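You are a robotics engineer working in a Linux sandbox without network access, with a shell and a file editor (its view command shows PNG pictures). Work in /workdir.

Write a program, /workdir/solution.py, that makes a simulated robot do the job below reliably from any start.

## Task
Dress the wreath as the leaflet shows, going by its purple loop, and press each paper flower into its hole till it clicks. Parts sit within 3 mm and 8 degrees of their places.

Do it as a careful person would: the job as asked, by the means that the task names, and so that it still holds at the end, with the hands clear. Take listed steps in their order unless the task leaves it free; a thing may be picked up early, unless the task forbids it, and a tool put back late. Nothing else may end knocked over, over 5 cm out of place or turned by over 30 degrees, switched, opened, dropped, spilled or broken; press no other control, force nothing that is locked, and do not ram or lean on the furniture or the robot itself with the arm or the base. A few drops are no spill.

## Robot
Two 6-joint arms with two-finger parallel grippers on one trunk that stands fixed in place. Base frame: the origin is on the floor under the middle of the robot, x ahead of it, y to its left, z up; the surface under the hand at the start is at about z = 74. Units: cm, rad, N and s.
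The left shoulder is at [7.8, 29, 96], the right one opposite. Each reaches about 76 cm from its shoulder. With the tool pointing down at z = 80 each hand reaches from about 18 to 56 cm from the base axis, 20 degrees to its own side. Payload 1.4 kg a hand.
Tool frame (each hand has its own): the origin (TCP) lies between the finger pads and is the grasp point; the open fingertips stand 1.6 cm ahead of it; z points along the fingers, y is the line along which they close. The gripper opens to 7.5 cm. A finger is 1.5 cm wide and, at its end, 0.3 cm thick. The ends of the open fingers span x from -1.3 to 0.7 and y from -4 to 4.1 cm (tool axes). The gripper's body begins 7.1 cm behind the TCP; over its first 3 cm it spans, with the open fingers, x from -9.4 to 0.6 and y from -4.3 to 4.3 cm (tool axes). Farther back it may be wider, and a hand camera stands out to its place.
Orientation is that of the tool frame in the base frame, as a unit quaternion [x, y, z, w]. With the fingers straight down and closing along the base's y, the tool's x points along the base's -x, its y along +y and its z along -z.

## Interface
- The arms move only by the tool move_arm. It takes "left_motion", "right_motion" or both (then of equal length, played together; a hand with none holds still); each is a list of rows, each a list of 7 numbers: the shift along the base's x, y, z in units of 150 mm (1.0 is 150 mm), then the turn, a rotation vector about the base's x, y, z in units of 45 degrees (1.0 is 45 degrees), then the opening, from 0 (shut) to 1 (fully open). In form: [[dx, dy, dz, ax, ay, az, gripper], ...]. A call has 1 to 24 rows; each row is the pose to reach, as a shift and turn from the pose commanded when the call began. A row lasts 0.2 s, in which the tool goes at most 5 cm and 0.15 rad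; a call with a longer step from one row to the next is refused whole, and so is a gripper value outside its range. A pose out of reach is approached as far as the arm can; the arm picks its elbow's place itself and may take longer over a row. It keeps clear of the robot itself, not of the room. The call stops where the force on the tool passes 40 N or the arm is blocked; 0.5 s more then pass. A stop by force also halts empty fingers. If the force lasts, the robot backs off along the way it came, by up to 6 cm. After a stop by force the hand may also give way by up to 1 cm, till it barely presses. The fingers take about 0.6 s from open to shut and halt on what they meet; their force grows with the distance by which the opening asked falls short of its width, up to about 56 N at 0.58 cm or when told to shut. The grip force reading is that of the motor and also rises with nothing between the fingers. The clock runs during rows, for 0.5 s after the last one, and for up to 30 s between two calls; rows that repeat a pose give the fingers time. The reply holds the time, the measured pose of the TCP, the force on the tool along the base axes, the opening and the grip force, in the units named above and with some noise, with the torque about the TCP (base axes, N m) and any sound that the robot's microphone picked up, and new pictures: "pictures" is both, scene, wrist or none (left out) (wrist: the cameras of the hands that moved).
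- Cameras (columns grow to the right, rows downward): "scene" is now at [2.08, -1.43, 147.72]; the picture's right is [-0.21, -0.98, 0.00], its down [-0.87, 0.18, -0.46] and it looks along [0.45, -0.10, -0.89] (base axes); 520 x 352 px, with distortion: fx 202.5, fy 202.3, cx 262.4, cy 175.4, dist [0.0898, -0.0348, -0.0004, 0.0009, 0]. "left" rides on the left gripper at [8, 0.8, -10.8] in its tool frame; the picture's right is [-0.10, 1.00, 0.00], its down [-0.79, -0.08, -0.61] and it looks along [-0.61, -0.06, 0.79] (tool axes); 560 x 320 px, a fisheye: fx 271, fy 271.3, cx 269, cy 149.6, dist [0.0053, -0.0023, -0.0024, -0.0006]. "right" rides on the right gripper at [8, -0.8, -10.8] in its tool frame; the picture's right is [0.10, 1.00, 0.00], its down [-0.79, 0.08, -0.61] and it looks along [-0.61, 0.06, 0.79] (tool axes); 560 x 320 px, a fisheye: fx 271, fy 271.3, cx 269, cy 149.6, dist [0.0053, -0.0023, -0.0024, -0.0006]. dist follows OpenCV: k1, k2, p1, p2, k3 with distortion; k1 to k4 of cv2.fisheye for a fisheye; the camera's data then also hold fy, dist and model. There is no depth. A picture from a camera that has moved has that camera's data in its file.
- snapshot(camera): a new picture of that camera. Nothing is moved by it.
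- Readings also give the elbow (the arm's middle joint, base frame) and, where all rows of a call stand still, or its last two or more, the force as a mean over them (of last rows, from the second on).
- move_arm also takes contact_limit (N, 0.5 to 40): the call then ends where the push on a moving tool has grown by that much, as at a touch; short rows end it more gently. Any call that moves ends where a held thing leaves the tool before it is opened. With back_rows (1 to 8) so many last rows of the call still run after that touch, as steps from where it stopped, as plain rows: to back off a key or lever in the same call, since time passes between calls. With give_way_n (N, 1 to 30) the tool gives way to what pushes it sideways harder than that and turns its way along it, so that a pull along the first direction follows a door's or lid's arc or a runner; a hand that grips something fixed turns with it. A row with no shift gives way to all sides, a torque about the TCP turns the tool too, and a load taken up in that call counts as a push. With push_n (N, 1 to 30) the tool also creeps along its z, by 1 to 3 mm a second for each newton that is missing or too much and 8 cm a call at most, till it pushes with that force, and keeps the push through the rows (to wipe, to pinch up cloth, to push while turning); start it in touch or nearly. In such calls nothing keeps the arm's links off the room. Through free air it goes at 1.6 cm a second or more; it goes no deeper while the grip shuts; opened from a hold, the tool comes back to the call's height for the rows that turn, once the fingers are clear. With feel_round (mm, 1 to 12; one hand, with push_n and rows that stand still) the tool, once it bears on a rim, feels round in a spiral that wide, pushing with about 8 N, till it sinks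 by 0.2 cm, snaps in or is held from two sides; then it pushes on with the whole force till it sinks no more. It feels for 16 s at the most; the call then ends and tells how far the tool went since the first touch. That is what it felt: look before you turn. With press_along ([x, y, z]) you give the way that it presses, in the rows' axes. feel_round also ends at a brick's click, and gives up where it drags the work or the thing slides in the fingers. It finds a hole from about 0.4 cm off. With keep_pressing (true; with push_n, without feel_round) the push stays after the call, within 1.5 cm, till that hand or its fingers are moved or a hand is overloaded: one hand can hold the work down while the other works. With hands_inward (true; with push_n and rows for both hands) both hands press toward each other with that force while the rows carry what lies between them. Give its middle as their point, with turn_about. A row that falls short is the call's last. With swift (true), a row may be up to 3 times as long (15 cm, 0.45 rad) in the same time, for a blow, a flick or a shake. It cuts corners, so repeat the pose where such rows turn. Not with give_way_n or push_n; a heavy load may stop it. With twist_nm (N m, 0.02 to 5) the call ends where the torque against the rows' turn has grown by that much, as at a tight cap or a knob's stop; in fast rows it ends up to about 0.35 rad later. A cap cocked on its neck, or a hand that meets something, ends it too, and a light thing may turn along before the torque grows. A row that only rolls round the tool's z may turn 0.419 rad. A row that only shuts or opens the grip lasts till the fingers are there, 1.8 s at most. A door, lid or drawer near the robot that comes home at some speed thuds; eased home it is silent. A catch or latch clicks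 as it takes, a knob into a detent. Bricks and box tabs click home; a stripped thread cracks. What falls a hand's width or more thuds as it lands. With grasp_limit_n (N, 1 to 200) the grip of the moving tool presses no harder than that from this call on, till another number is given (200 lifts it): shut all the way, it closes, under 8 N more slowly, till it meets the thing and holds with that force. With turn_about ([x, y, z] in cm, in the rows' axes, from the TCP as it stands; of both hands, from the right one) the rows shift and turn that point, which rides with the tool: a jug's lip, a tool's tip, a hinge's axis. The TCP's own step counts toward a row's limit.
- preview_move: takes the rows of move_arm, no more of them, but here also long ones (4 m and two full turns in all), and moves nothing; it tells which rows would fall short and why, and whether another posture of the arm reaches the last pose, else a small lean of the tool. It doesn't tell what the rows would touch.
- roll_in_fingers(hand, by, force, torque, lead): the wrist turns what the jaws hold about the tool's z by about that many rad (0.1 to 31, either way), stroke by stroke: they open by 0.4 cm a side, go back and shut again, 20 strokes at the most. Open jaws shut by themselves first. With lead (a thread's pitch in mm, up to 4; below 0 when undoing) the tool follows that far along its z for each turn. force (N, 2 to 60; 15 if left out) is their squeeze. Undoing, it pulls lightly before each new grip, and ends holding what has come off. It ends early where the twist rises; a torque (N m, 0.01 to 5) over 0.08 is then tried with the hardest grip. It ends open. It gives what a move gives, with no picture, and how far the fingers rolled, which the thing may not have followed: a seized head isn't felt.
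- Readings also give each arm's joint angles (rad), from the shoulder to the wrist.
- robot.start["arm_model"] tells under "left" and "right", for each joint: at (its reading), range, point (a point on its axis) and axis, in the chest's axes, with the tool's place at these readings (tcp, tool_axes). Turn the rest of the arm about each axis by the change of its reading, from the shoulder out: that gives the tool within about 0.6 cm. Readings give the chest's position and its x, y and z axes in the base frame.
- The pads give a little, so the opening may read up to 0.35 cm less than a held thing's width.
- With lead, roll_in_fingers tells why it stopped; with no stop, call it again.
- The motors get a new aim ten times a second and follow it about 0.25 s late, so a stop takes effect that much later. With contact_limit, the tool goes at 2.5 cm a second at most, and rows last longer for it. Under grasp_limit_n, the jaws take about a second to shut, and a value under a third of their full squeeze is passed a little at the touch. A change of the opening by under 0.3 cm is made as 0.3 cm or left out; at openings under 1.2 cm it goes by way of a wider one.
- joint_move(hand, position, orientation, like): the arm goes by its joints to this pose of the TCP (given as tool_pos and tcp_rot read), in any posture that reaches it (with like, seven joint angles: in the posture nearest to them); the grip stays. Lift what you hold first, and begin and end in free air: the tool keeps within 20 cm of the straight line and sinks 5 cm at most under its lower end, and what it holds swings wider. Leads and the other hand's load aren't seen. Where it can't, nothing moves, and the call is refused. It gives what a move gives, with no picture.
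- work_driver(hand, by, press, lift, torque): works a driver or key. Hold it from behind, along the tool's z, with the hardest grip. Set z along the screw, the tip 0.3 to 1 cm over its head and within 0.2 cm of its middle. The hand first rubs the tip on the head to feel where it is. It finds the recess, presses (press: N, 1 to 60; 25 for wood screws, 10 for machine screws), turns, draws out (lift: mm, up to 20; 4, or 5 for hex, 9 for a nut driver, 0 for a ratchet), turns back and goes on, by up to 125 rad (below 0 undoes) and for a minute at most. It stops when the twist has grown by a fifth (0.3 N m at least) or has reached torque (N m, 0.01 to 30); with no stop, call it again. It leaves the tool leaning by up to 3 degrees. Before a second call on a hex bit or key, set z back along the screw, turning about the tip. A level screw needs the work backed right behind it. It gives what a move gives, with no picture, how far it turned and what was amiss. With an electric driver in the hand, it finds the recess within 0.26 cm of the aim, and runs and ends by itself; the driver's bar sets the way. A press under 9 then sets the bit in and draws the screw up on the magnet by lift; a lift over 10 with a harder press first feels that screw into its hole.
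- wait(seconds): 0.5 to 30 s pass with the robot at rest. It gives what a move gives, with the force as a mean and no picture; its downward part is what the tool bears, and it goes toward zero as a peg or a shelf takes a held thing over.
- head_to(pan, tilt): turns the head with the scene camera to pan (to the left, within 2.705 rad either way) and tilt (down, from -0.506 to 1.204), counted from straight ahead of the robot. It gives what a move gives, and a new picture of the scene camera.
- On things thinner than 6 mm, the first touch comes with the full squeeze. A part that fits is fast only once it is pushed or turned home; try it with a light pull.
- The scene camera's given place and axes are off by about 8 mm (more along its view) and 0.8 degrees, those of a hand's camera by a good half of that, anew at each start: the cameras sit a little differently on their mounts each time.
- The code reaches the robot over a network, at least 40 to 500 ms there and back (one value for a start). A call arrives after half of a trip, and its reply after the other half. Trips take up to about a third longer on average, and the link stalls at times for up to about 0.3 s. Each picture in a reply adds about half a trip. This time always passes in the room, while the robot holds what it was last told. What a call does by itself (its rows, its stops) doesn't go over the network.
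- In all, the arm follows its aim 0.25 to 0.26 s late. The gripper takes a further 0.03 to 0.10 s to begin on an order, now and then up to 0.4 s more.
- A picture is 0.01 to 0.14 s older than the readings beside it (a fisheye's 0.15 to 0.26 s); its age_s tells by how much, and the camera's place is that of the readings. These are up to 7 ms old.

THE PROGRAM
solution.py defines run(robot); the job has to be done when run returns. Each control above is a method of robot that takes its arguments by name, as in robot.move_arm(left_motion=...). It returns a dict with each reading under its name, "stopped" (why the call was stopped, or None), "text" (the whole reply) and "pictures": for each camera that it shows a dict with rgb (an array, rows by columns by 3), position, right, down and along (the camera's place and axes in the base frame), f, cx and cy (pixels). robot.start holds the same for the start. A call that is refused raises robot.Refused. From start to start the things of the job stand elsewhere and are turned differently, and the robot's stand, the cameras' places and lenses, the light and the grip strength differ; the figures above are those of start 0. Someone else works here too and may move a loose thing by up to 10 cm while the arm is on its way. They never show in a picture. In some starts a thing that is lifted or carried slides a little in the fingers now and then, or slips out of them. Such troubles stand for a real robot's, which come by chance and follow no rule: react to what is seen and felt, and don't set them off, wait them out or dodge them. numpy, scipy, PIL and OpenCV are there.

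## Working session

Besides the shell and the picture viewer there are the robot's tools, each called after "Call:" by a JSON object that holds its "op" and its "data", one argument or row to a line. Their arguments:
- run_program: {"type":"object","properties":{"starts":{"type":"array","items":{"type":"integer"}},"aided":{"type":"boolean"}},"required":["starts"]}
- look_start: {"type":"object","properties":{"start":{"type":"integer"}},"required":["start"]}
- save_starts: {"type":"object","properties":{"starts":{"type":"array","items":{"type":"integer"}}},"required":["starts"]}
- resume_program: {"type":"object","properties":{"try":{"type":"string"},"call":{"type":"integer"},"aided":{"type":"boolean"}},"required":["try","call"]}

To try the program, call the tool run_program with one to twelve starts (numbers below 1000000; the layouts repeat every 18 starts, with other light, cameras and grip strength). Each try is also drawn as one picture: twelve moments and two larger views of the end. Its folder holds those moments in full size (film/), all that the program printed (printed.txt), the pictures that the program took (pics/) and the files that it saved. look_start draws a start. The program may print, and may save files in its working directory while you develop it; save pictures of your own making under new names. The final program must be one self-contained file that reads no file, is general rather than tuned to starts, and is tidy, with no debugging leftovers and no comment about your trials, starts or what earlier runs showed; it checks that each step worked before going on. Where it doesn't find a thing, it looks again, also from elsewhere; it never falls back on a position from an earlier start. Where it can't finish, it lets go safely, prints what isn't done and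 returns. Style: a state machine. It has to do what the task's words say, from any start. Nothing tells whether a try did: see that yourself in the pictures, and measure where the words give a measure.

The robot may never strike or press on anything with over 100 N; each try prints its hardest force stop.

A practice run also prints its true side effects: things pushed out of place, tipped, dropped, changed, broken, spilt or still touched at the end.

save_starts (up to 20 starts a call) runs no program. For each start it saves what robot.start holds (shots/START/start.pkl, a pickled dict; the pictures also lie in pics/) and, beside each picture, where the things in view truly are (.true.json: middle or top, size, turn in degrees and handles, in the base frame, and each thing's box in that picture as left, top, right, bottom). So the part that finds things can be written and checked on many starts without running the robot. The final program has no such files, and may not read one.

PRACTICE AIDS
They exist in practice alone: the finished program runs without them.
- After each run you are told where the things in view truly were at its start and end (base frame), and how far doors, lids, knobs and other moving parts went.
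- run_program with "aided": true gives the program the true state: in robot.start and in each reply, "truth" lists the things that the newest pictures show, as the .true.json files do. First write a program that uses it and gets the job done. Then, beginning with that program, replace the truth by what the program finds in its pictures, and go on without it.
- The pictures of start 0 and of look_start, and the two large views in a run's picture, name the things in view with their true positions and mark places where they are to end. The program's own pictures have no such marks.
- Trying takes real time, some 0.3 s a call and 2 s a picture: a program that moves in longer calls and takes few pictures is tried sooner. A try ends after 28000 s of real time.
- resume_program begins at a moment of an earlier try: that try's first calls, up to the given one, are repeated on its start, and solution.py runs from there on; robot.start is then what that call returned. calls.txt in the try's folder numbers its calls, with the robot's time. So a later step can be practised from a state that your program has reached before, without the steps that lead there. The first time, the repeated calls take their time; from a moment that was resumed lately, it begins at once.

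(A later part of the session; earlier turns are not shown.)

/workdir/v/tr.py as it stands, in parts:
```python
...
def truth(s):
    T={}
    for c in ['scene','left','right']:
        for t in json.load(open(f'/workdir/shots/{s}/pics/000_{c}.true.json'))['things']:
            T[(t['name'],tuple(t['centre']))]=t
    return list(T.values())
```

```bash
cd /workdir; ls; ls src dev v runs; cat src/p1_geometry.py src/p2_camera.py src/p3_arm.py
```

```text
dev
pics
runs
shots
solution.py
src
start0
v
dev:
base0.py
base1.py
e1.py
e2.py
e3.py
kin0.py
vis0.py

runs:
002_start1
003_start0
005_start3
005_start5
006_start12
006_start13
006_start3
006_start5

src:
p1_geometry.py
p2_camera.py
p3_arm.py

v:
a.png
an1.py
an2.py
an3.py
an4.py
an5.py
an6.py
an7.py
an8.py
b.png
m0.png
m1.png
m2.png
mont.py
s0_left.png
s0_right.png
s0_scene.png
s1_left.png
s1_right.png
s1_scene.png
tr.py
truth.txt
import numpy as np
import cv2
from scipy.optimize import least_squares, linear_sum_assignment
from scipy.spatial.transform import Rotation

SIDES = ("left", "right")
UP = np.array([0.0, 0.0, 1.0])

# Sizes of the work, in cm.
TABLE_Z = 74.0
RING_TOP = TABLE_Z + 2.2
RING_RADIUS = 10.8
HOLES = 15
EYELET_WIDTH = 1.3
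PEG = 1.4


# ---------------------------------------------------------------- geometry

def rot(axis, angle):
    """Rotation matrices about a coordinate axis (0, 1 or 2)."""
    angle = np.asarray(angle, float)
    i, j = (axis + 1) % 3, (axis + 2) % 3
    R = np.zeros(angle.shape + (3, 3))
    R[..., axis, axis] = 1
    R[..., i, i] = R[..., j, j] = np.cos(angle)
    R[..., j, i] = np.sin(angle)
    R[..., i, j] = -np.sin(angle)
    return R


def turn(vector):
    return Rotation.from_rotvec(vector).as_matrix()


def apply(R, v):
    return (R @ np.asarray(v, float)[..., None])[..., 0]


def norm(v):
    return np.linalg.norm(v, axis=-1)


def unit(v):
    return v / np.maximum(norm(v), 1e-9)[..., None]


def wrap(angle):
    return (angle + np.pi) % (2 * np.pi) - np.pi


def bearing(v):
    return np.arctan2(v[..., 1], v[..., 0])


def grid(*axes):
    return [a.ravel() for a in np.meshgrid(*axes, indexing="ij")]


def stance(heading, lean):
    """Tool axes with a level closing line. The fingers lean toward the heading; the camera trails."""
    return rot(2, heading) @ rot(1, np.pi - np.asarray(lean))


class Chain:
    """Closed-form kinematics of one arm, for arrays of poses.

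    The six angles are: heading, shoulder, elbow and wrist pitch, wrist swing, roll."""

    USED = [0, 1, 3, 4, 5, 6]

    def __init__(self, start, side):
        model = start["arm_model"][side]
        chest, axes = np.array(start["chest position"]), np.array(start["chest axes"]).T
        point = np.array(model["point"])[self.USED] @ axes.T + chest
        axis = np.array(model["axis"])[self.USED] @ axes.T
        R = Rotation.from_matrix(axes @ np.array(model["tool_axes"]).T).as_matrix()
        wrist = point[5] + axis[5] * ((point[4] - point[5]) @ axis[5])
        self.base = np.r_[point[0, :2], point[1, 2]]
        self.offset = norm(point[1] - self.base)
        self.tool = R.T @ (axes @ np.array(model["tcp"]) + chest - wrist)
        heading = bearing(wrist - self.base)
        plane = rot(2, heading)
        links = np.diff(np.vstack([point[1:4], wrist]), axis=0) @ plane
        self.lengths = np.hypot(links[:, 0], links[:, 2])
        upper, fore, _ = np.arctan2(links[:, 0], links[:, 2])
        pitch, swing, roll = self._wrist_angles(plane.T @ R)
        at = np.array([heading, upper, fore - upper, pitch - fore, swing, roll])
        own_axes = np.array([UP] + [plane[:, 1]] * 3 + [(plane @ rot(1, pitch))[:, 0], R[:, 2]])
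        self.sign = np.sign((own_axes * axis).sum(1))
        self.zero = at - self.sign * np.array(model["at"])[self.USED]
        self.limits = np.sort(np.array(model["range"])[self.USED] * self.sign[:, None] + self.zero[:, None])
        self.limits[2, 0] = 0.15  # a straight elbow is singular

    @staticmethod
    def _wrist_angles(M):
        return (np.arctan2(M[..., 0, 2], M[..., 2, 2]) % (2 * np.pi),
                -np.arcsin(np.clip(M[..., 1, 2], -1, 1)), np.arctan2(M[..., 1, 0], M[..., 1, 1]))

    def angles(self, readings):
        return np.array(readings)[self.USED] * self.sign + self.zero

    def joints(self, a):
        """Places of the elbow, the wrist's pitch joint and the wrist's centre."""
        pitch = np.cumsum(a[..., 1:4], -1)
        r = self.offset + np.cumsum(self.lengths * np.sin(pitch), -1)
        z = np.cumsum(self.lengths * np.cos(pitch), -1)
        return self.base + np.stack([r * np.cos(a[..., :1]), r * np.sin(a[..., :1]), z], -1)

    def forward(self, a):
        R = rot(2, a[..., 0]) @ rot(1, a[..., 1:4].sum(-1)) @ rot(0, a[..., 4]) @ rot(2, a[..., 5])
        return self.joints(a)[..., 2, :] + R @ self.tool, R

    def inverse(self, p, R):
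        w = p - R @ self.tool - self.base
        heading = bearing(w)
        pitch, swing, roll = self._wrist_angles(rot(2, -heading) @ R)
        l1, l2, l3 = self.lengths
        r = norm(w[..., :2]) - self.offset - l3 * np.sin(pitch)
        z = w[..., 2] - l3 * np.cos(pitch)
        elbow = np.arccos(np.clip((r * r + z * z - l1 * l1 - l2 * l2) / (2 * l1 * l2), -1, 1))
        upper = np.arctan2(r, z) - np.arctan2(l2 * np.sin(elbow), l1 + l2 * np.cos(elbow))
        return np.stack([heading, upper, elbow, pitch - upper - elbow, swing, roll], -1)

    def room(self, a):
        """Angle left to the nearest joint limit; negative out of reach."""
        return np.minimum(a - self.limits[:, 0], self.limits[:, 1] - a).min(-1)

    def load(self, a):
        """Rough gravity torques (N m) on the joints."""
        s = np.sin(np.cumsum(a[..., 1:4], -1))
        wrist = 1.1 * s[..., 2] + 0.5 * s[..., 2] * np.cos(a[..., 4])
        elbow = wrist + 4.8 * s[..., 1]
        none = np.zeros_like(wrist)
        return np.stack([none, elbow + 8.1 * s[..., 0], elbow, wrist, none, none], -1)


# ---------------------------------------------------------------- pictures

class View:
    """A picture with its lens and the best known pose of its camera."""

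    def __init__(self, picture, arm=None):
        self.rgb = picture["rgb"]
        self.focal = np.array([picture["f"], picture["fy"]])
        self.centre = np.array([picture["cx"], picture["cy"]])
        self.dist = np.array(picture["dist"])
        self.fisheye = picture["model"] == "fisheye"
        self.position = np.array(picture["position"], float)
        self.axes = np.array([picture["right"], picture["down"], picture["along"]], float).T
        self.arm = arm
        if arm:
            self.angles, self.heading, self.opening = arm.angles, arm.heading.copy(), arm.opening
            self.place()

    def place(self):
        self.position, self.axes = self.arm.camera(self.angles, self.heading)

    def _distort(self, xy):
        r2, k = (xy * xy).sum(-1, keepdims=True), self.dist
        if self.fisheye:
            return xy * (1 + r2 * (k[0] + r2 * (k[1] + r2 * (k[2] + r2 * k[3]))))
        return xy * (1 + r2 * (k[0] + r2 * k[1])) + 2 * xy * (xy @ k[[3, 2]])[..., None] + r2 * k[[3, 2]]

    def pixels(self, v):
        """Pixels of points given in the camera's axes."""
        if self.fisheye:
            r = np.maximum(norm(v[..., :2]), 1e-9)
            xy = v[..., :2] * (np.minimum(np.arctan2(r, v[..., 2]), 1.6) / r)[..., None]
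        else:
            xy = np.clip(v[..., :2] / np.maximum(v[..., 2:], 1e-3), -1.5, 1.5)
        return self._distort(xy) * self.focal + self.centre

    def project(self, points):
        return self.pixels((points - self.position) @ self.axes)

    def rays(self, pixels):
        """Unit rays through pixels, in the base frame."""
        seen = (np.asarray(pixels, float) - self.centre) / self.focal
        xy = seen.copy()
        for _ in range(8):
            xy += seen - self._distort(xy)
        r = norm(xy)[..., None]
        v = np.concatenate([xy * np.sinc(r / np.pi), np.cos(r)] if self.fisheye else [xy, np.ones_like(r)], -1)
        return unit(v) @ self.axes.T

    def on_level(self, pixels, z):
        d = self.rays(pixels)
        return self.position + d * (z - self.position[2]) / np.minimum(d[..., 2:], -0.02)

    def inside(self, pixels, margin=0):
        size = np.array(self.rgb.shape[1::-1])
        return ((pixels >= margin) & (pixels < size - 1 - margin)).all(-1)


def find_eyelets(view):
    """Pixels of the round brass islands in the wreath's green."""
    zoom = 3
    r, g, b = cv2.split(cv2.resize(view.rgb, None, fx=zoom, fy=zoom, interpolation=cv2.INTER_CUBIC).astype(np.float32))
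    green = (g - r > 0.05 * (g + r + 10)) & (g > 1.15 * b)
    count, labels, stats, centres = cv2.connectedComponentsWithStats((~green).astype(np.uint8), connectivity=4)
    found = []
    for i in range(1, count):
        x, y, w, h, area = stats[i]
        if not 60 < area < 9000 or min(w, h) < 5 or min(x, y) == 0 or x + w == r.shape[1] or y + h == r.shape[0]:
            continue
        spread = np.sqrt(np.linalg.eigvalsh(np.cov(np.nonzero(labels[y:y + h, x:x + w] == i))))
        pixel = (centres[i] - 1) / zoom
        width = 4 * spread[1] / zoom / view.focal[0] * norm(view.on_level(pixel, RING_TOP) - view.position)
        if area > 0.95 * 4 * np.pi * spread.prod() and 0.75 < width / EYELET_WIDTH < 1.35:
            found.append(pixel)
    return np.array(found).reshape(-1, 2)


# ---------------------------------------------------------------- arms

class Arm:
    """One arm: calibrated kinematics, and motions that allow for the joints' friction."""

    SAG = np.radians([0, 0.07, 0.15, 0.4, 0, 0])  # per N m
    PLAY = np.radians([0.12, 0.03, 0, 0, 0.1, 0.09])
    # Spread of what calibration finds: joint zeros, camera shift, camera turn, shoulder sag.
    SPREAD = np.r_[0.02, 0.015, 0.02, 0.06, 0.04, 0.05, [0.5] * 3, [0.01] * 3, 0.0006]
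    FULL_OPENING = 7.5

    def __init__(self, link, side):
        self.link, self.side = link, side
        self.chain = Chain(link.state, side)
        self.sense = 1 if side == "left" else -1
        self.errors = np.zeros(len(self.SPREAD))
        self.heading = np.zeros(6)  # the way in which each joint last moved
        self.angles = self.command = self.chain.angles(self.reading("joint angles"))
        self.grip = min(1.0, self.opening / self.FULL_OPENING)
        p, R = self.chain.forward(self.angles)
        view = View(link.state["pictures"][side])
        self.mount = R.T @ (view.position - p), Rotation.from_matrix(R.T @ view.axes).as_matrix()

    def reading(self, name):
        return self.link.state[f"{self.side}_{name}"]

    @property
    def opening(self):
        return self.reading("opening")

    def update(self):
        angles = self.chain.angles(self.reading("joint angles"))
        self.heading += np.clip((angles - self.angles) / 0.003, -2, 2) * (np.abs(angles - self.angles) > 0.0015)
        self.heading, self.angles = np.clip(self.heading, -1, 1), angles

    # True poses from read angles, and back.

    def _deviation(self, a, heading, errors):
        sag = self.SAG + np.array([0, errors[12], 0, 0, 0, 0])
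        return errors[:6] + sag * (self.chain.load(a) - [0, 8, 5, 0, 0, 0]) - self.PLAY * heading

    def pose(self, a=None, heading=0.0):
        if a is None:
            a, heading = self.angles, self.heading
        return self.chain.forward(a + self._deviation(a, heading, self.errors))

    def solve(self, p, R):
        a = self.chain.inverse(p, R)
        return a - self._deviation(a, 0.0, self.errors)

    def camera_mount(self, errors=None):
        errors = self.errors if errors is None else errors
        return self.mount[0] + errors[6:9], turn(errors[9:12]) @ self.mount[1]

    def camera(self, a, heading=0.0, errors=None):
        errors = self.errors if errors is None else errors
        p, R = self.chain.forward(a + self._deviation(a, heading, errors))
        place, axes = self.camera_mount(errors)
        return p + R @ place, R @ axes

    # Motions.

    def _lead(self, a, way):
        """How far the command has to be ahead of joints that move this way."""
        load = self.chain.load(a)[1]
        friction = np.array([0.006, 0.005 + 0.0022 * abs(load), 0.017, 0.015, 0.014, 0.012])
        return friction * way - [0, 0.0007 * load - 0.003, 0.004, 0, 0, 0]

    def send(self, commands, rest=0, **options):
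        """Play commanded joint angles as rows. False where the robot cut the motion short."""
        rows = [self.command]
        for a in commands:
            a = np.clip(a, self.chain.limits[:, 0] + 0.01, self.chain.limits[:, 1] - 0.01)
            p, R = self.chain.forward(np.linspace(rows[-1], a, 9))
            size = max(norm(np.diff(p, axis=0)).max() / 4.6,
                       Rotation.from_matrix(R[1:] @ R[:-1].transpose(0, 2, 1)).magnitude().max() / 0.14)
            rows.extend(np.linspace(rows[-1], a, max(1, int(np.ceil(8 * size))) + 1)[1:])
        rows = np.array(rows[1:] + rows[-1:] * rest)
        for part in np.array_split(rows, -(-len(rows) // 24)):
            p0, R0 = self.chain.forward(self.command)
            p, R = self.chain.forward(part)
            motion = np.c_[(p - p0) / 15, Rotation.from_matrix(R @ R0.T).as_rotvec() / (np.pi / 4),
                           np.full(len(p), self.grip)]
            reply = self.link.call("move_arm", **{f"{self.side}_motion": motion.tolist()}, **options)
            self.command = part[-1]
            if reply["stopped"] or "out of reach" in reply["text"]:
                self.resume()
                return False
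        return True

    def resume(self):
        """Give the robot an absolute pose, so that the commanded one is known again."""
        p, R = self.chain.forward(self.angles)
        self.command = self.angles
        try:
            self.link.call("joint_move", hand=self.side, position=p.tolist(),
                           orientation=Rotation.from_matrix(R).as_quat().tolist())
        except self.link.robot.Refused:
            pass

    def follow(self, path, rest=0, **options):
        """Lead the joints through these angles, one row each."""
        path = np.vstack([self.angles, path])
        way, commands = np.zeros(6), []
        for i in range(1, len(path)):
            ahead = path[min(i + 2, len(path) - 1)] - path[max(0, min(i - 1, len(path) - 4))]
            way = np.where(np.abs(ahead) > 0.001, np.sign(ahead), way)
            if i == 1:
                commands.append(path[0] + self._lead(path[0], way))
            commands.append(path[i] + self._lead(path[i], way))
        return self.send(commands, rest, **options)

    def go(self, a, rest=0):
        """Straight through joint space, at full speed but for the last bit."""
        near = a - (a - self.angles) * min(0.3, 0.03 / max(np.abs(a - self.angles).max(), 1e-6))
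        return self.follow([near, a], rest)

    def line(self, p, R=None, step=1.0, rest=0, **options):
        """Move the tool along a straight line, by this much a row."""
        p0, R0 = self.pose(self.angles)
        R = R0 if R is None else R
        swing = Rotation.from_matrix(R @ R0.T).as_rotvec()
        t = np.linspace(0, 1, 2 + int(max(norm(p - p0), 20 * norm(swing)) / step))[1:, None]
        path = self.solve(p0 + t * (p - p0), turn(t * swing) @ R0)
        return self.chain.room(path).min() > -0.05 and self.follow(path, rest, **options)

    def trim(self, point, target, tolerance=0.08, height=0.25, tries=6):
        """Bring a point of the tool onto a target, mostly with the small joints, which stick least."""
        for attempt in range(tries + 1):
            p, R = self.pose()
            error = target - p - R @ point
            if attempt == tries or (norm(error[:2]) < tolerance and abs(error[2]) < height):
                break
            moved = self.pose(self.angles + 1e-4 * np.eye(6), self.heading)
            J = (moved[0] + moved[1] @ point - p - R @ point).T / 1e-4
            large = abs(error[2]) > height or norm(error[:2]) > 0.8
            freedom = np.array([0.3, 0.6, 0.6, 1, 1, 0] if large else [0, 0, 0, 1, 1, 0])
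            weight = np.array([1, 1, 1.0 if large else 0.1])
            change = freedom * np.linalg.lstsq(weight[:, None] * J * freedom, weight * error, rcond=0.02)[0]
            way = np.sign(change) * (np.abs(change) > 0.0015)
            goal = self.angles + change * np.abs(way)
            goal = goal + self._lead(goal, way) + self.PLAY * (way - self.heading) * np.abs(way)
            kick = way * np.array([0.004, 0.01, 0.01, 0.014, 0.012, 0])
            self.send([goal + kick, goal], rest=3)
        return error

    def set_grip(self, opening, rest=3, **options):
        self.grip = float(np.clip(opening / self.FULL_OPENING, 0, 1))
        return self.send([self.command], rest, **options)

    def look(self):
        return View(self.link.call("snapshot", camera=self.side)["pictures"][self.side], self)


class Link:
    """The robot's controls, with its latest readings and what it has heard."""

    def __init__(self, robot):
        self.robot, self.state = robot, robot.start
        self.arms = {}
        self.arms = {side: Arm(self, side) for side in SIDES}

    def call(self, control, **arguments):
        reply = getattr(self.robot, control)(**arguments)
        if "clock" in reply:
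            self.state = reply
            for arm in self.arms.values():
                arm.update()
        return reply
```

```bash
cd /workdir; cat dev/base1.py; cat dev/e3.py; cat v/an5.py; cat v/an6.py; cat v/an8.py; cat v/tr.py; cat v/mont.py
```

```text
import pickle, time
import numpy as np, cv2
from scipy.spatial.transform import Rotation as Rot
from scipy.optimize import least_squares
np.set_printoptions(suppress=True,linewidth=200,precision=2)
def rot(axis,a):
    a=np.asarray(a,float); c,s=np.cos(a),np.sin(a); R=np.zeros(a.shape+(3,3)); i,j=(axis+1)%3,(axis+2)%3
    R[...,axis,axis]=1; R[...,i,i]=c; R[...,j,j]=c; R[...,j,i]=s; R[...,i,j]=-s
    return R
def ori(head=0,tilt=0,roll=0):
    return rot(2,np.radians(head))@rot(1,np.pi-np.radians(tilt))@rot(2,np.radians(roll))
class Chain:
    USED=[0,1,3,4,5,6]
    def __init__(s,start,side):
        m=start['arm_model'][side]; c=np.array(start['chest position']); A=np.array(start['chest axes']).T
        pt=np.array(m['point'])[s.USED]@A.T+c; ax=np.array(m['axis'])[s.USED]@A.T
        tcp=A@np.array(m['tcp'])+c; R=Rot.from_matrix(A@np.array(m['tool_axes']).T).as_matrix()
        s.base=np.r_[pt[0,:2],pt[1,2]]; s.r0=np.linalg.norm(pt[1]-s.base)
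        wrist=pt[5]+ax[5]*((pt[4]-pt[5])@ax[5])
        s.tool=R.T@(tcp-wrist)
        a0=np.arctan2(*(wrist-s.base)[1::-1]); plane=rot(2,a0)
        links=np.diff(np.vstack([pt[1:4],wrist]),axis=0)@plane
        s.len=np.hypot(links[:,0],links[:,2]); pitch=np.arctan2(links[:,0],links[:,2])
        phi,a4,a5=s._wrist(plane.T@R)
        at=np.array([a0,pitch[0],pitch[1]-pitch[0],phi-pitch[1],a4,a5])
        canon=np.array([[0,0,1],plane[:,1],plane[:,1],plane[:,1],(plane@rot(1,phi))[:,0],R[:,2]])
        s.sign=np.sign((canon*ax).sum(1)); s.zero=at-s.sign*np.array(m['at'])[s.USED]
        s.lim=np.sort(np.array(m['range'])[s.USED]*s.sign[:,None]+s.zero[:,None],axis=1)
    @staticmethod
    def _wrist(M):
        return np.arctan2(M[...,0,2],M[...,2,2])%(2*np.pi),-np.arcsin(np.clip(M[...,1,2],-1,1)),np.arctan2(M[...,1,0],M[...,1,1])
    def angles(s,q): return np.array(q)[s.USED]*s.sign+s.zero
    def points(s,a):
        a=np.asarray(a,float); pitch=np.cumsum(a[...,1:4],-1)
        r=s.r0+np.cumsum(s.len*np.sin(pitch),-1); z=np.cumsum(s.len*np.cos(pitch),-1)
        return s.base+np.stack([r*np.cos(a[...,:1]),r*np.sin(a[...,:1]),z],-1)
    def fk(s,a):
        a=np.asarray(a,float)
        R=rot(2,a[...,0])@rot(1,a[...,1:4].sum(-1))@rot(0,a[...,4])@rot(2,a[...,5])
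        return s.points(a)[...,2,:]+R@s.tool,R
    def ik(s,p,R):
        w=p-R@s.tool-s.base; a0=np.arctan2(w[...,1],w[...,0])
        phi,a4,a5=s._wrist(rot(2,-a0)@R); l1,l2,l3=s.len
        r=np.hypot(w[...,0],w[...,1])-s.r0-l3*np.sin(phi); z=w[...,2]-l3*np.cos(phi)
        c=(r*r+z*z-l1*l1-l2*l2)/(2*l1*l2); a2=np.arccos(np.clip(c,-1,1))
        a1=np.arctan2(r,z)-np.arctan2(l2*np.sin(a2),l1+l2*np.cos(a2))
        a=np.stack([a0,a1,a2,phi-a1-a2,a4,a5],-1)
        room=np.minimum(a-s.lim[:,0],s.lim[:,1]-a).min(-1)
        return a,np.where(np.abs(c)<1,room,1-np.abs(c)-1e-3)
class X:
    def __init__(s,robot):
        s.r=robot; s.log=[('start',{},robot.start,0)]; s.last=robot.start
        s.K={h:Chain(robot.start,h) for h in('left','right')}
        s.cmd={h:s.a(h) for h in s.K}
        s.g={h:min(1,robot.start[h+'_opening']/7.5) for h in s.K}
    def a(s,h): return s.K[h].angles(s.last[h+'_joint angles'])
    def call(s,name,verbose=False,**k):
        try: r=getattr(s.r,name)(**k)
        except s.r.Refused as e:
            print('REFUSED',name,e); return None
        s.log.append((name,k,r,dict(s.cmd)))
        if 'left_tool_pos' in r: s.last=r
        if verbose: print('>>',name,r['text'])
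        return r
    def pose(s,h): return np.array(s.last[h+'_tool_pos'],float),Rot.from_quat(s.last[h+'_tcp_rot']).as_matrix()
    def rows(s,h,path,hold=0,quiet=False,**k):
        K=s.K[h]; path=list(path)+[path[-1]]*hold
        while path:
            part,path=path[:24],path[24:]
            p0,R0=K.fk(s.cmd[h]); p,R=K.fk(np.array(part))
            rows=np.c_[(p-p0)/15,Rot.from_matrix(R@R0.T).as_rotvec()/(np.pi/4),np.full(len(p),s.g[h])]
            s.cmd[h]=part[-1]
            r=s.call('move_arm',**{h+'_motion':rows.tolist()},**({} if path else k))
        if not quiet: s.report(h,r)
        return r
    def goq(s,h,a,g=None,step=4.,**k):
        if g is not None: s.g[h]=g
        K=s.K[h]; a0=s.cmd[h]; t=np.linspace(0,1,41)[:,None]; p,R=K.fk(a0+(a-a0)*t)
        n=int(max(1,np.ceil(40*np.linalg.norm(np.diff(p,axis=0),axis=1).max()/step),np.ceil(40*Rot.from_matrix(R[1:]@R[:-1].transpose(0,2,1)).magnitude().max()/.14)))
        return s.rows(h,[a0+(a-a0)*i/n for i in range(1,n+1)],**k)
    def go(s,h,p,R,**k):
        a,room=s.K[h].ik(np.array(p,float),R)
        if room<0.02: print('UNREACHABLE',h,p,a,room); return
        return s.goq(h,a,**k)
    def jm(s,h,a):
        old=s.cmd[h]; s.cmd[h]=a; p,R=s.K[h].fk(a)
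        r=s.call('joint_move',hand=h,position=p.tolist(),orientation=Rot.from_matrix(R).as_quat().tolist())
        if r is None: s.cmd[h]=old
        else: s.report(h,r)
        return r
    def report(s,h,r):
        if r is None: return
        pm,Rm=s.pose(h); p,R=s.K[h].fk(s.cmd[h])
        extra=[l for l in r['text'].split('\n') if not l.startswith(('left_','right_','chest','head pan','clock','pictures',h+' joints allow'))]
        print(len(s.log)-1,h[0],r['clock'],'at',pm,'lag',((s.a(h)-s.cmd[h])*1000).round().astype(int),'F',r[h+'_wrist_force'],'o',r[h+'_opening'],r[h+'_gripper_force'],r['stopped'] or '',extra or '')
    def save(s): pickle.dump(s.log,open('log.pkl','wb'))
def run(robot):
    x=X(robot); rng=np.random.default_rng(1)
    try:
        W=np.array([t['centre'] for t in robot.start['truth'] if 'leafy' in t['name']][0])
        for h,sg in(('left',1),('right',-1)): x.jm(h,x.K[h].ik(np.array([25,38*sg,95.]),ori(20*sg))[0])
        for h,sg in(('left',1),('right',-1)):
            K=x.K[h]
            base=np.degrees(np.arctan2(W[1]-30*sg,W[0]-6)); n=0
            while n<22:
                R=ori(base+rng.uniform(-90,90),rng.uniform(-25,40),0); R=R@rot(2,rng.uniform(-.7,.7))
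                look=R@np.array([-.61,0,.79])
                if look[2]>-.3: continue
                cam=W+rng.normal(0,3,3)*[1,1,0]-look*rng.uniform(20,38)+R@np.array([-5,0,-4])
                p=cam-R@np.array([8,0,-10.8])
                a,room=K.ik(p,R)
                path=x.cmd[h]+(a-x.cmd[h])*np.linspace(0,1,20)[:,None]; pp,RR=K.fk(path)
                if room<.08 or a[2]<.3 or pp[:,2].min()<85 or (pp+RR@np.array([8,0,-10.8]))[:,2].min()<85 or pp[:,0].max()>56: continue
                x.goq(h,a,hold=8,pictures='wrist'); n+=1
            x.go(h,[W[0],W[1],86],ori(base,20),hold=8,pictures='wrist')
            q0=x.cmd[h]; sgn=np.array([1,1,-1,1,1,1])
            for k,o in enumerate([.02,.04,.044,.048,.052,.056,.06,.064,.068,.068,.03,.01,.006,.002,-.002,-.006,-.01,-.014,-.018,-.018]):
                x.goq(h,q0+o*sgn,hold=2,**({'pictures':'wrist'} if k in(9,19) else {}))
            x.go(h,[25,38*sg,95],ori(20*sg))
    finally: x.save()
for f in ['base1','vis0']: exec(open(f'/workdir/dev/{f}.py').read())
import sys, warnings; warnings.simplefilter('ignore')
def ring(c,yaw,RR,z):
    ang=np.radians(yaw+90+12+24*np.arange(15))
    return np.c_[c[0]+RR*np.cos(ang),c[1]+RR*np.sin(ang),np.full(15,z)]
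def assoc(pic,W):
    e=eyelets(pic); Rc,cc=camof(pic)
    d=rays(pic,e[:,:2])@Rc.T; P=cc+d*((76.4-cc[2])/d[:,2:3])
    sz=e[:,2]/pic['f']*np.linalg.norm(P-cc,axis=1); k=(sz>1.05)&(sz<1.7); e=e[k];P=P[k]
    if len(e)<7: return None
    f=least_squares(lambda x:np.hypot(*(P[:,:2]-x[:2]).T)-x[2],[*W['centre'][:2],11],loss='soft_l1',f_scale=.3)
    k=np.abs(f.fun)<.9; e=e[k];P=P[k]
    if len(e)<7: return None
    a0=np.radians(W['yaw']+102)
    a=np.arctan2(P[:,1]-f.x[1],P[:,0]-f.x[0]); ph=np.angle(np.exp(15j*(a-a0)).sum())/15
    return e[:,:2],np.round((a-a0-ph)/np.radians(24)).astype(int)%15
for run in sys.argv[1:]:
    L=pickle.load(open(run+'/log.pkl','rb')); D=[]; K={h:Chain(L[0][2],h) for h in('left','right')}
    prev={h:K[h].angles(L[0][2][h+'_joint angles']) for h in K}; dirn={h:np.zeros(6) for h in K}
    for i,(n,k,r,c) in enumerate(L):
        if 'clock' in r:
            for h in K:
                a=K[h].angles(r[h+'_joint angles']); dirn[h]=np.where(np.abs(a-prev[h])>.02,np.sign(a-prev[h]),dirn[h]); prev[h]=a
        W=[t for t in r.get('truth',[]) if 'leafy' in t['name']]
        if not W: continue
        W=W[0]
        for h,pic in r.get('pictures',{}).items():
            a=assoc(pic,W) if h!='scene' and i>0 else None
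            if a is None: continue
            uv,idx=a; Rc,cc=camof(pic); H=ring(W['centre'],W['yaw'],11,76.2)
            f=least_squares(lambda x:(project(pic,H[idx],Rot.from_rotvec(x[3:]).as_matrix()@Rc,cc+x[:3])-uv).ravel(),np.zeros(6))
            if f.fun.std()<.25: D.append(dict(i=i,h=h,W=W,pic={k:v for k,v in pic.items() if k!='rgb'},uv=uv,idx=idx,a=prev[h],dir=dirn[h],p=np.array(r[h+'_tool_pos']),R=Rot.from_quat(r[h+'_tcp_rot']).as_matrix(),pnp=f.x,lag=prev[h]-c[h]))
    print(run,len(D))
    pickle.dump((D,{k:v for k,v in L[0][2].items() if k!='pictures'}),open(run+'/obs.pkl','wb'))
for f in ['base1','vis0']: exec(open(f'/workdir/dev/{f}.py').read())
import sys
def ring(c,yaw,RR,z):
    ang=np.radians(yaw+90+12+24*np.arange(15))
    return np.c_[c[0]+RR*np.cos(ang),c[1]+RR*np.sin(ang),np.full(15,z)]
def tau(K,a):
    E,P3,Wp=K.points(a); p,R=K.fk(a); pl=rot(2,a[0]); S=K.base+K.r0*pl[:,0]
    P=[K.base,S,E,P3,Wp,Wp]; AX=[pl[:,2],pl[:,1],pl[:,1],pl[:,1],(pl@rot(1,a[1:4].sum()))[:,0],R[:,2]]
    ms=[(1,1.4,(S+E)/2),(2,1.0,(E+P3)/2),(3,.45,(P3+Wp)/2),(4,.4,Wp+R[:,2]*3),(5,.6,p+R@[-3.5,0,-9])]
    return np.array([sum(np.cross((c-P[j])/100,[0,0,-9.81*m])@AX[j] for l,m,c in ms if l>=j) for j in range(6)])
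names=dict(off=6,cam=3,camr=3,k=6,b=6,d=6,len=3,tool=3,base=3,baser=2,gain=6)
pri=dict(off=.05,cam=.4,camr=.01,k=.02,b=.02,d=.02,len=.5,tool=1.,base=.5,baser=.02,gain=.02)
def fit(D,st,use):
    K={h:Chain(st,h) for h in('left','right')}
    n=sum(names[u] for u in use)
    for o in D:
        o['tau']=tau(K[o['h']],o['a']); Rc,c=camof(o['pic']); o['Rm']=o['R'].T@Rc; o['cm']=o['R'].T@(c-o['p']); o['fk']=K[o['h']].fk(o['a'])
    def unpack(x):
        P={k:np.zeros(v) for k,v in names.items()}; i=0
        for u in use: P[u]=x[i:i+names[u]]; i+=names[u]
        return P
    def res(x,per=False):
        out=[];pr=[]
        for j,h in enumerate(K):
            P=unpack(x[5+j*n:5+(j+1)*n]); k=K[h]; l0,t0=k.len,k.tool; k.len=l0+P['len']; k.tool=t0+P['tool']
            pr+=[P[u]/pri[u] for u in use]
            Rb=Rot.from_rotvec([*P['baser'],0]).as_matrix(); Rr=Rot.from_rotvec(P['camr']).as_matrix()
            for o in D:
                if o['h']!=h: continue
                H=ring(np.array(o['W']['centre'][:2])+x[1:3],o['W']['yaw']+x[3],x[0],x[4])
                p,R=k.fk(o['a']+P['off']+P['k']*o['tau']+P['b']*np.tanh(o['tau']/.05)+P['d']*o['dir']+P['gain']*o['a'])
                p=Rb@(p-k.base)+k.base+P['base']; R=Rb@R
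                p=p+o['p']-o['fk'][0]; R=R@o['fk'][1].T@o['R']
                out.append((project(o['pic'],H[o['idx']],R@Rr@o['Rm'],p+R@(o['cm']+P['cam']))-o['uv']).ravel())
            k.len,k.tool=l0,t0
        if per: return np.array([np.sqrt((e**2).mean()) for e in out])
        return np.r_[np.concatenate(out)/3,x[1:3]/.3,x[3]/.3,(x[4]-76.2)/.3,np.concatenate(pr)]
    x=np.zeros(5+2*n);x[0]=11;x[4]=76.2
    x=least_squares(res,x,x_scale='jac',max_nfev=12).x; e=res(x,True)
    print(use,'rms',np.sqrt((e**2).mean()).round(2),'max',e.max().round(1),'R,w',x[:5])
    for j,h in enumerate(K):
        P=unpack(x[5+j*n:5+(j+1)*n]); print('     ',h,*[f"{u}={P[u] if u in('cam','len','tool','base') else np.degrees(P[u])}" for u in use])
    return e
if __name__=='__main__':
  for run in sys.argv[1:]:
    D,st=pickle.load(open(run+'/obs.pkl','rb')); print(run)
    for extra in [[],['k'],['k','d'],['k','b','d'],['k','d','tool'],['k','d','len','base','baser'],['k','d','gain']]:
        fit(D,st,['off','cam','camr']+extra)
# finger tips: pixel positions vs. kinematic calibration
for f in ['p1_geometry','p2_camera','p3_arm']: exec(open(f'/workdir/src/{f}.py').read())
import pickle,glob
np.set_printoptions(suppress=True,linewidth=200,precision=2)
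class R0: pass
def tips(views,arm):
    rgb=np.median([v.rgb for v in views],0).astype(np.float32)
    sat=np.median([(v.rgb.max(2).astype(np.float32)-v.rgb[...,2])/(v.rgb.max(2)+10.) for v in views],0).astype(np.float32)
    place,axes=arm.camera_mount(np.zeros(13)); v=views[0]; out=[]
    for s in(-1,1):
        c=v.pixels((np.array([0,s*3.9,1.5])-place)@axes); 
        down=unit(v.pixels((np.array([0,s*3.9,0])-place)@axes)-c)
        x0,y0=(c-[36,36]).astype(int); z=4
        crop=cv2.resize(sat[y0:y0+90,x0:x0+72],None,fx=z,fy=z,interpolation=cv2.INTER_CUBIC)
        lo,hi=np.percentile(crop,[5,60]); m=(crop<(lo+hi)/2).astype(np.uint8)
        n,lab,st,_=cv2.connectedComponentsWithStats(m); m=lab==1+st[1:,4].argmax()
        P=(np.argwhere(m)[:,::-1]-1.5)/z+[x0,y0]; t=P@down
        top=np.sort(t)[8]; mid=P[t<top+4].mean(0); out.append(mid+down*(top-mid@down))
    return np.array(out)
for run in sorted(glob.glob('runs/006*')):
    L=pickle.load(open(run+'/log.pkl','rb')); r0=R0(); r0.start=L[0][2]; link=Link(r0)
    for h,arm in link.arms.items():
        V=[View(r['pictures'][h]) for n,k,r,c in L[1:] if h in r.get('pictures',{})]
        for sub in (V[:7],V[7:14]):
            t=tips(sub,arm); v=sub[0]; v.axes=arm.mount[1]; d=v.rays(t)
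            # tips at y=+-3.9 : camera position relative to the tip midpoint
            A=np.c_[d[1],-d[0]]; l=np.linalg.lstsq(A,[0,7.8,0],rcond=None)[0]; mid=(l[0]*d[1]+l[1]*d[0])/2
            print(run,h,t.ravel(),'mid from nominal cam',arm.mount[0]+mid,'res',A@l-[0,7.8,0],arm.mount[0])
import json,pickle,numpy as np
def truth(s):
    T={}
    for c in ['scene','left','right']:
        for t in json.load(open(f'/workdir/shots/{s}/pics/000_{c}.true.json'))['things']:
            T[(t['name'],tuple(t['centre']))]=t
    return list(T.values())
import sys,cv2,numpy as np
def mont(ims,cols,out,sc=1.5,labels=None):
    ims=[cv2.resize(i,None,fx=sc,fy=sc,interpolation=cv2.INTER_CUBIC) for i in ims]
    h=max(i.shape[0] for i in ims); w=max(i.shape[1] for i in ims)
    rows=(len(ims)+cols-1)//cols
    o=np.zeros((rows*h,cols*w,3),np.uint8)
    for k,i in enumerate(ims):
        if labels: 
            i=i.copy(); cv2.putText(i,str(labels[k]),(4,14),0,.5,(0,0,0),3);cv2.putText(i,str(labels[k]),(4,14),0,.5,(0,255,255),1)
        o[k//cols*h:k//cols*h+i.shape[0],k%cols*w:k%cols*w+i.shape[1]]=i
    cv2.imwrite(out,o)
if __name__=='__main__':
    out,cols,sc=sys.argv[1],int(sys.argv[2]),float(sys.argv[3])
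    fs=sys.argv[4:]
    mont([cv2.imread(f) for f in fs],cols,out,sc,[f.split('/')[-1] for f in fs])
```

View /workdir/start0/pics/000_scene.png

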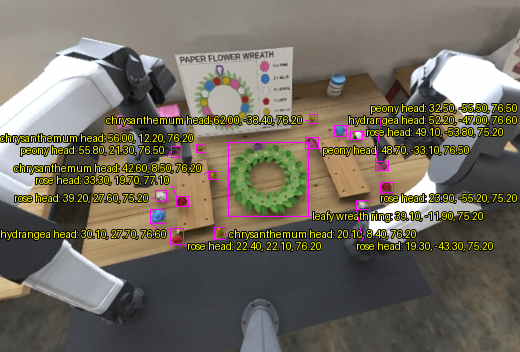

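```bash
cd /workdir; ls runs/003_start0/pics | head -50; python3 -c "
import sys; sys.path.insert(0,'v')
from tr import truth
for t in truth(12): print(t)
"; cat dev/vis0.py
```

```text
000_left.json
000_left.png
000_right.json
000_right.png
000_scene.json
000_scene.png
001_right.json
001_right.png
002_right.json
002_right.png
005_right.json
005_right.png
006_right.json
006_right.png
007_right.json
007_right.png
007_scene.json
007_scene.png
009_right.json
009_right.png
010_right.json
010_right.png
012_right.json
012_right.png
014_left.json
014_left.png
016_left.json
016_left.png
017_left.json
017_left.png
018_left.json
018_left.png
021_scene.json
021_scene.png
{'name': 'leafy wreath ring', 'centre': [43.5, 2.1, 75.2], 'size': [31.3, 33.3, 2.4], 'yaw': -90.0, 'tilt': 0, 'foot_top_z': [74.0, 76.4], 'box': [398, 44, 532, 205]}
{'name': 'peony head', 'centre': [61.6, 41.8, 76.5], 'size': [4.8, 4.8, 5.0], 'yaw': -136.0, 'tilt': 0, 'foot_top_z': [74.0, 79.0], 'box': [517, 196, 531, 215]}
{'name': 'rose head', 'centre': [50.7, -38.6, 75.2], 'size': [3.8, 3.8, 4.7], 'yaw': 137.0, 'tilt': 63, 'foot_top_z': [72.5, 78.0], 'box': [234, 152, 261, 179]}
{'name': 'chrysanthemum head', 'centre': [48.4, -17.7, 76.2], 'size': [3.9, 3.9, 4.4], 'yaw': -115.0, 'tilt': 0, 'foot_top_z': [74.0, 78.4], 'box': [368, 154, 390, 177]}
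{'name': 'hydrangea head', 'centre': [68.0, 22.7, 76.6], 'size': [4.6, 4.6, 5.2], 'yaw': 85.0, 'tilt': 0, 'foot_top_z': [74.0, 79.2], 'box': [469, 214, 486, 235]}
{'name': 'rose head', 'centre': [62.5, -30.0, 75.2], 'size': [3.8, 3.8, 4.7], 'yaw': 42.0, 'tilt': 63, 'foot_top_z': [72.5, 78.0], 'box': [279, 201, 298, 221]}
{'name': 'rose head', 'centre': [61.9, 33.0, 75.2], 'size': [3.8, 3.8, 4.7], 'yaw': 101.0, 'tilt': 63, 'foot_top_z': [72.5, 78.0], 'box': [498, 198, 511, 213]}
{'name': 'peony head', 'centre': [26.3, -38.8, 76.5], 'size': [4.8, 4.8, 5.0], 'yaw': 96.0, 'tilt': 0, 'foot_top_z': [74.0, 79.0], 'box': [237, -16, 285, 27]}
{'name': 'chrysanthemum head', 'centre': [53.8, 23.7, 76.2], 'size': [3.9, 3.9, 4.4], 'yaw': -78.0, 'tilt': 0, 'foot_top_z': [74.0, 78.4], 'box': [501, 179, 514, 195]}
{'name': 'rose head', 'centre': [41.0, 40.8, 76.3], 'size': [3.8, 3.8, 4.7], 'yaw': 84.0, 'tilt': 180, 'foot_top_z': [74.0, 78.7], 'box': [553, 142, 565, 158]}
{'name': 'hydrangea head', 'centre': [25.0, -17.7, 76.6], 'size': [4.6, 4.6, 5.2], 'yaw': 82.0, 'tilt': 0, 'foot_top_z': [74.0, 79.2], 'box': [415, 6, 457, 51]}
{'name': 'rose head', 'centre': [34.1, -18.3, 75.2], 'size': [3.8, 3.8, 4.7], 'yaw': 7.0, 'tilt': 63, 'foot_top_z': [72.5, 78.0], 'box': [394, 65, 421, 95]}
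{'name': 'chrysanthemum head', 'centre': [23.3, 40.3, 76.2], 'size': [3.9, 3.9, 4.4], 'yaw': -75.0, 'tilt': 0, 'foot_top_z': [74.0, 78.4]}
{'name': 'peony head', 'centre': [36.1, -40.2, 76.5], 'size': [4.8, 4.8, 5.0], 'yaw': 36.0, 'tilt': 0, 'foot_top_z': [74.0, 79.0], 'box': [221, 69, 263, 105]}
{'name': 'rose head', 'centre': [52.2, 46.0, 75.2], 'size': [3.8, 3.8, 4.7], 'yaw': -11.0, 'tilt': 63, 'foot_top_z': [72.5, 78.0], 'box': [538, 171, 551, 185]}
{'name': 'chrysanthemum head', 'centre': [44.6, 22.1, 76.2], 'size': [3.9, 3.9, 4.4], 'yaw': 127.0, 'tilt': 0, 'foot_top_z': [74.0, 78.4], 'box': [518, 151, 530, 169]}
def project(pic,P,Rc=None,c=None):
    Rc=np.array([pic['right'],pic['down'],pic['along']]).T if Rc is None else Rc
    c=np.array(pic['position']) if c is None else c
    v=(np.asarray(P,float)-c)@Rc
    k=pic['dist']
    if pic['model']=='fisheye':
        r=np.hypot(v[...,0],v[...,1]); th=np.arctan2(r,v[...,2]); t2=th*th
        s=th*(1+t2*(k[0]+t2*(k[1]+t2*(k[2]+t2*k[3]))))/np.maximum(r,1e-9)
        x,y=v[...,0]*s,v[...,1]*s
    else:
        a,b=v[...,0]/v[...,2],v[...,1]/v[...,2]; r2=a*a+b*b
        s=1+r2*(k[0]+r2*(k[1]+r2*k[4]))
        x=a*s+2*k[2]*a*b+k[3]*(r2+2*a*a); y=b*s+k[2]*(r2+2*b*b)+2*k[3]*a*b
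    return np.stack([pic['f']*x+pic['cx'],pic['fy']*y+pic['cy']],-1)
def rays(pic,uv):
    uv=np.asarray(uv,float); x=(uv[...,0]-pic['cx'])/pic['f']; y=(uv[...,1]-pic['cy'])/pic['fy']; k=pic['dist']
    if pic['model']=='fisheye':
        d=np.hypot(x,y); th=d.copy()
        for _ in range(6):
            t2=th*th; th=d/(1+t2*(k[0]+t2*(k[1]+t2*(k[2]+t2*k[3]))))
        s=np.sin(th)/np.maximum(d,1e-9)
        return np.stack([x*s,y*s,np.cos(th)],-1)
    a,b=x.copy(),y.copy()
    for _ in range(10):
        r2=a*a+b*b; s=1+r2*(k[0]+r2*(k[1]+r2*k[4]))
        a,b=(x-2*k[2]*a*b-k[3]*(r2+2*a*a))/s,(y-k[2]*(r2+2*b*b)-2*k[3]*a*b)/s
    v=np.stack([a,b,np.ones_like(a)],-1); return v/np.linalg.norm(v,axis=-1,keepdims=True)
def camof(pic): return np.array([pic['right'],pic['down'],pic['along']]).T,np.array(pic['position'])
def eyelets(pic):
    im=pic['rgb'].astype(np.float32)
    im=cv2.resize(im,None,fx=3,fy=3,interpolation=cv2.INTER_CUBIC)
    R,G,B=cv2.split(im)
    g=(G-R)/(G+R+10)
    green=((g>0.05)&(G>B*1.15)).astype(np.uint8)
    n,lab,st,cen=cv2.connectedComponentsWithStats(1-green,connectivity=4)
    out=[]
    for i in range(1,n):
        if not 60<st[i,4]<6000: continue
        x,y,w,h=st[i,:4]
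        if x==0 or y==0 or x+w>=im.shape[1] or y+h>=im.shape[0]: continue
        m=(lab[y:y+h,x:x+w]==i); yy,xx=np.nonzero(m); C=np.cov(xx,yy)
        if st[i,4]/(4*np.pi*np.sqrt(np.linalg.det(C)))<0.95: continue
        out.append([(cen[i,0]-1)/3,(cen[i,1]-1)/3,4*np.sqrt(np.linalg.eigvalsh(C)[1])/3])
    return np.array(out).reshape(-1,3)
```

```bash
cd /workdir; python3 v/mont.py v/a.png 3 1.1 runs/003_start0/pics/00{5,6,7,9}_right.png runs/003_start0/pics/01{0,2}_right.png runs/003_start0/pics/01{4,6,7}_left.png
```

```text
(no output)
```

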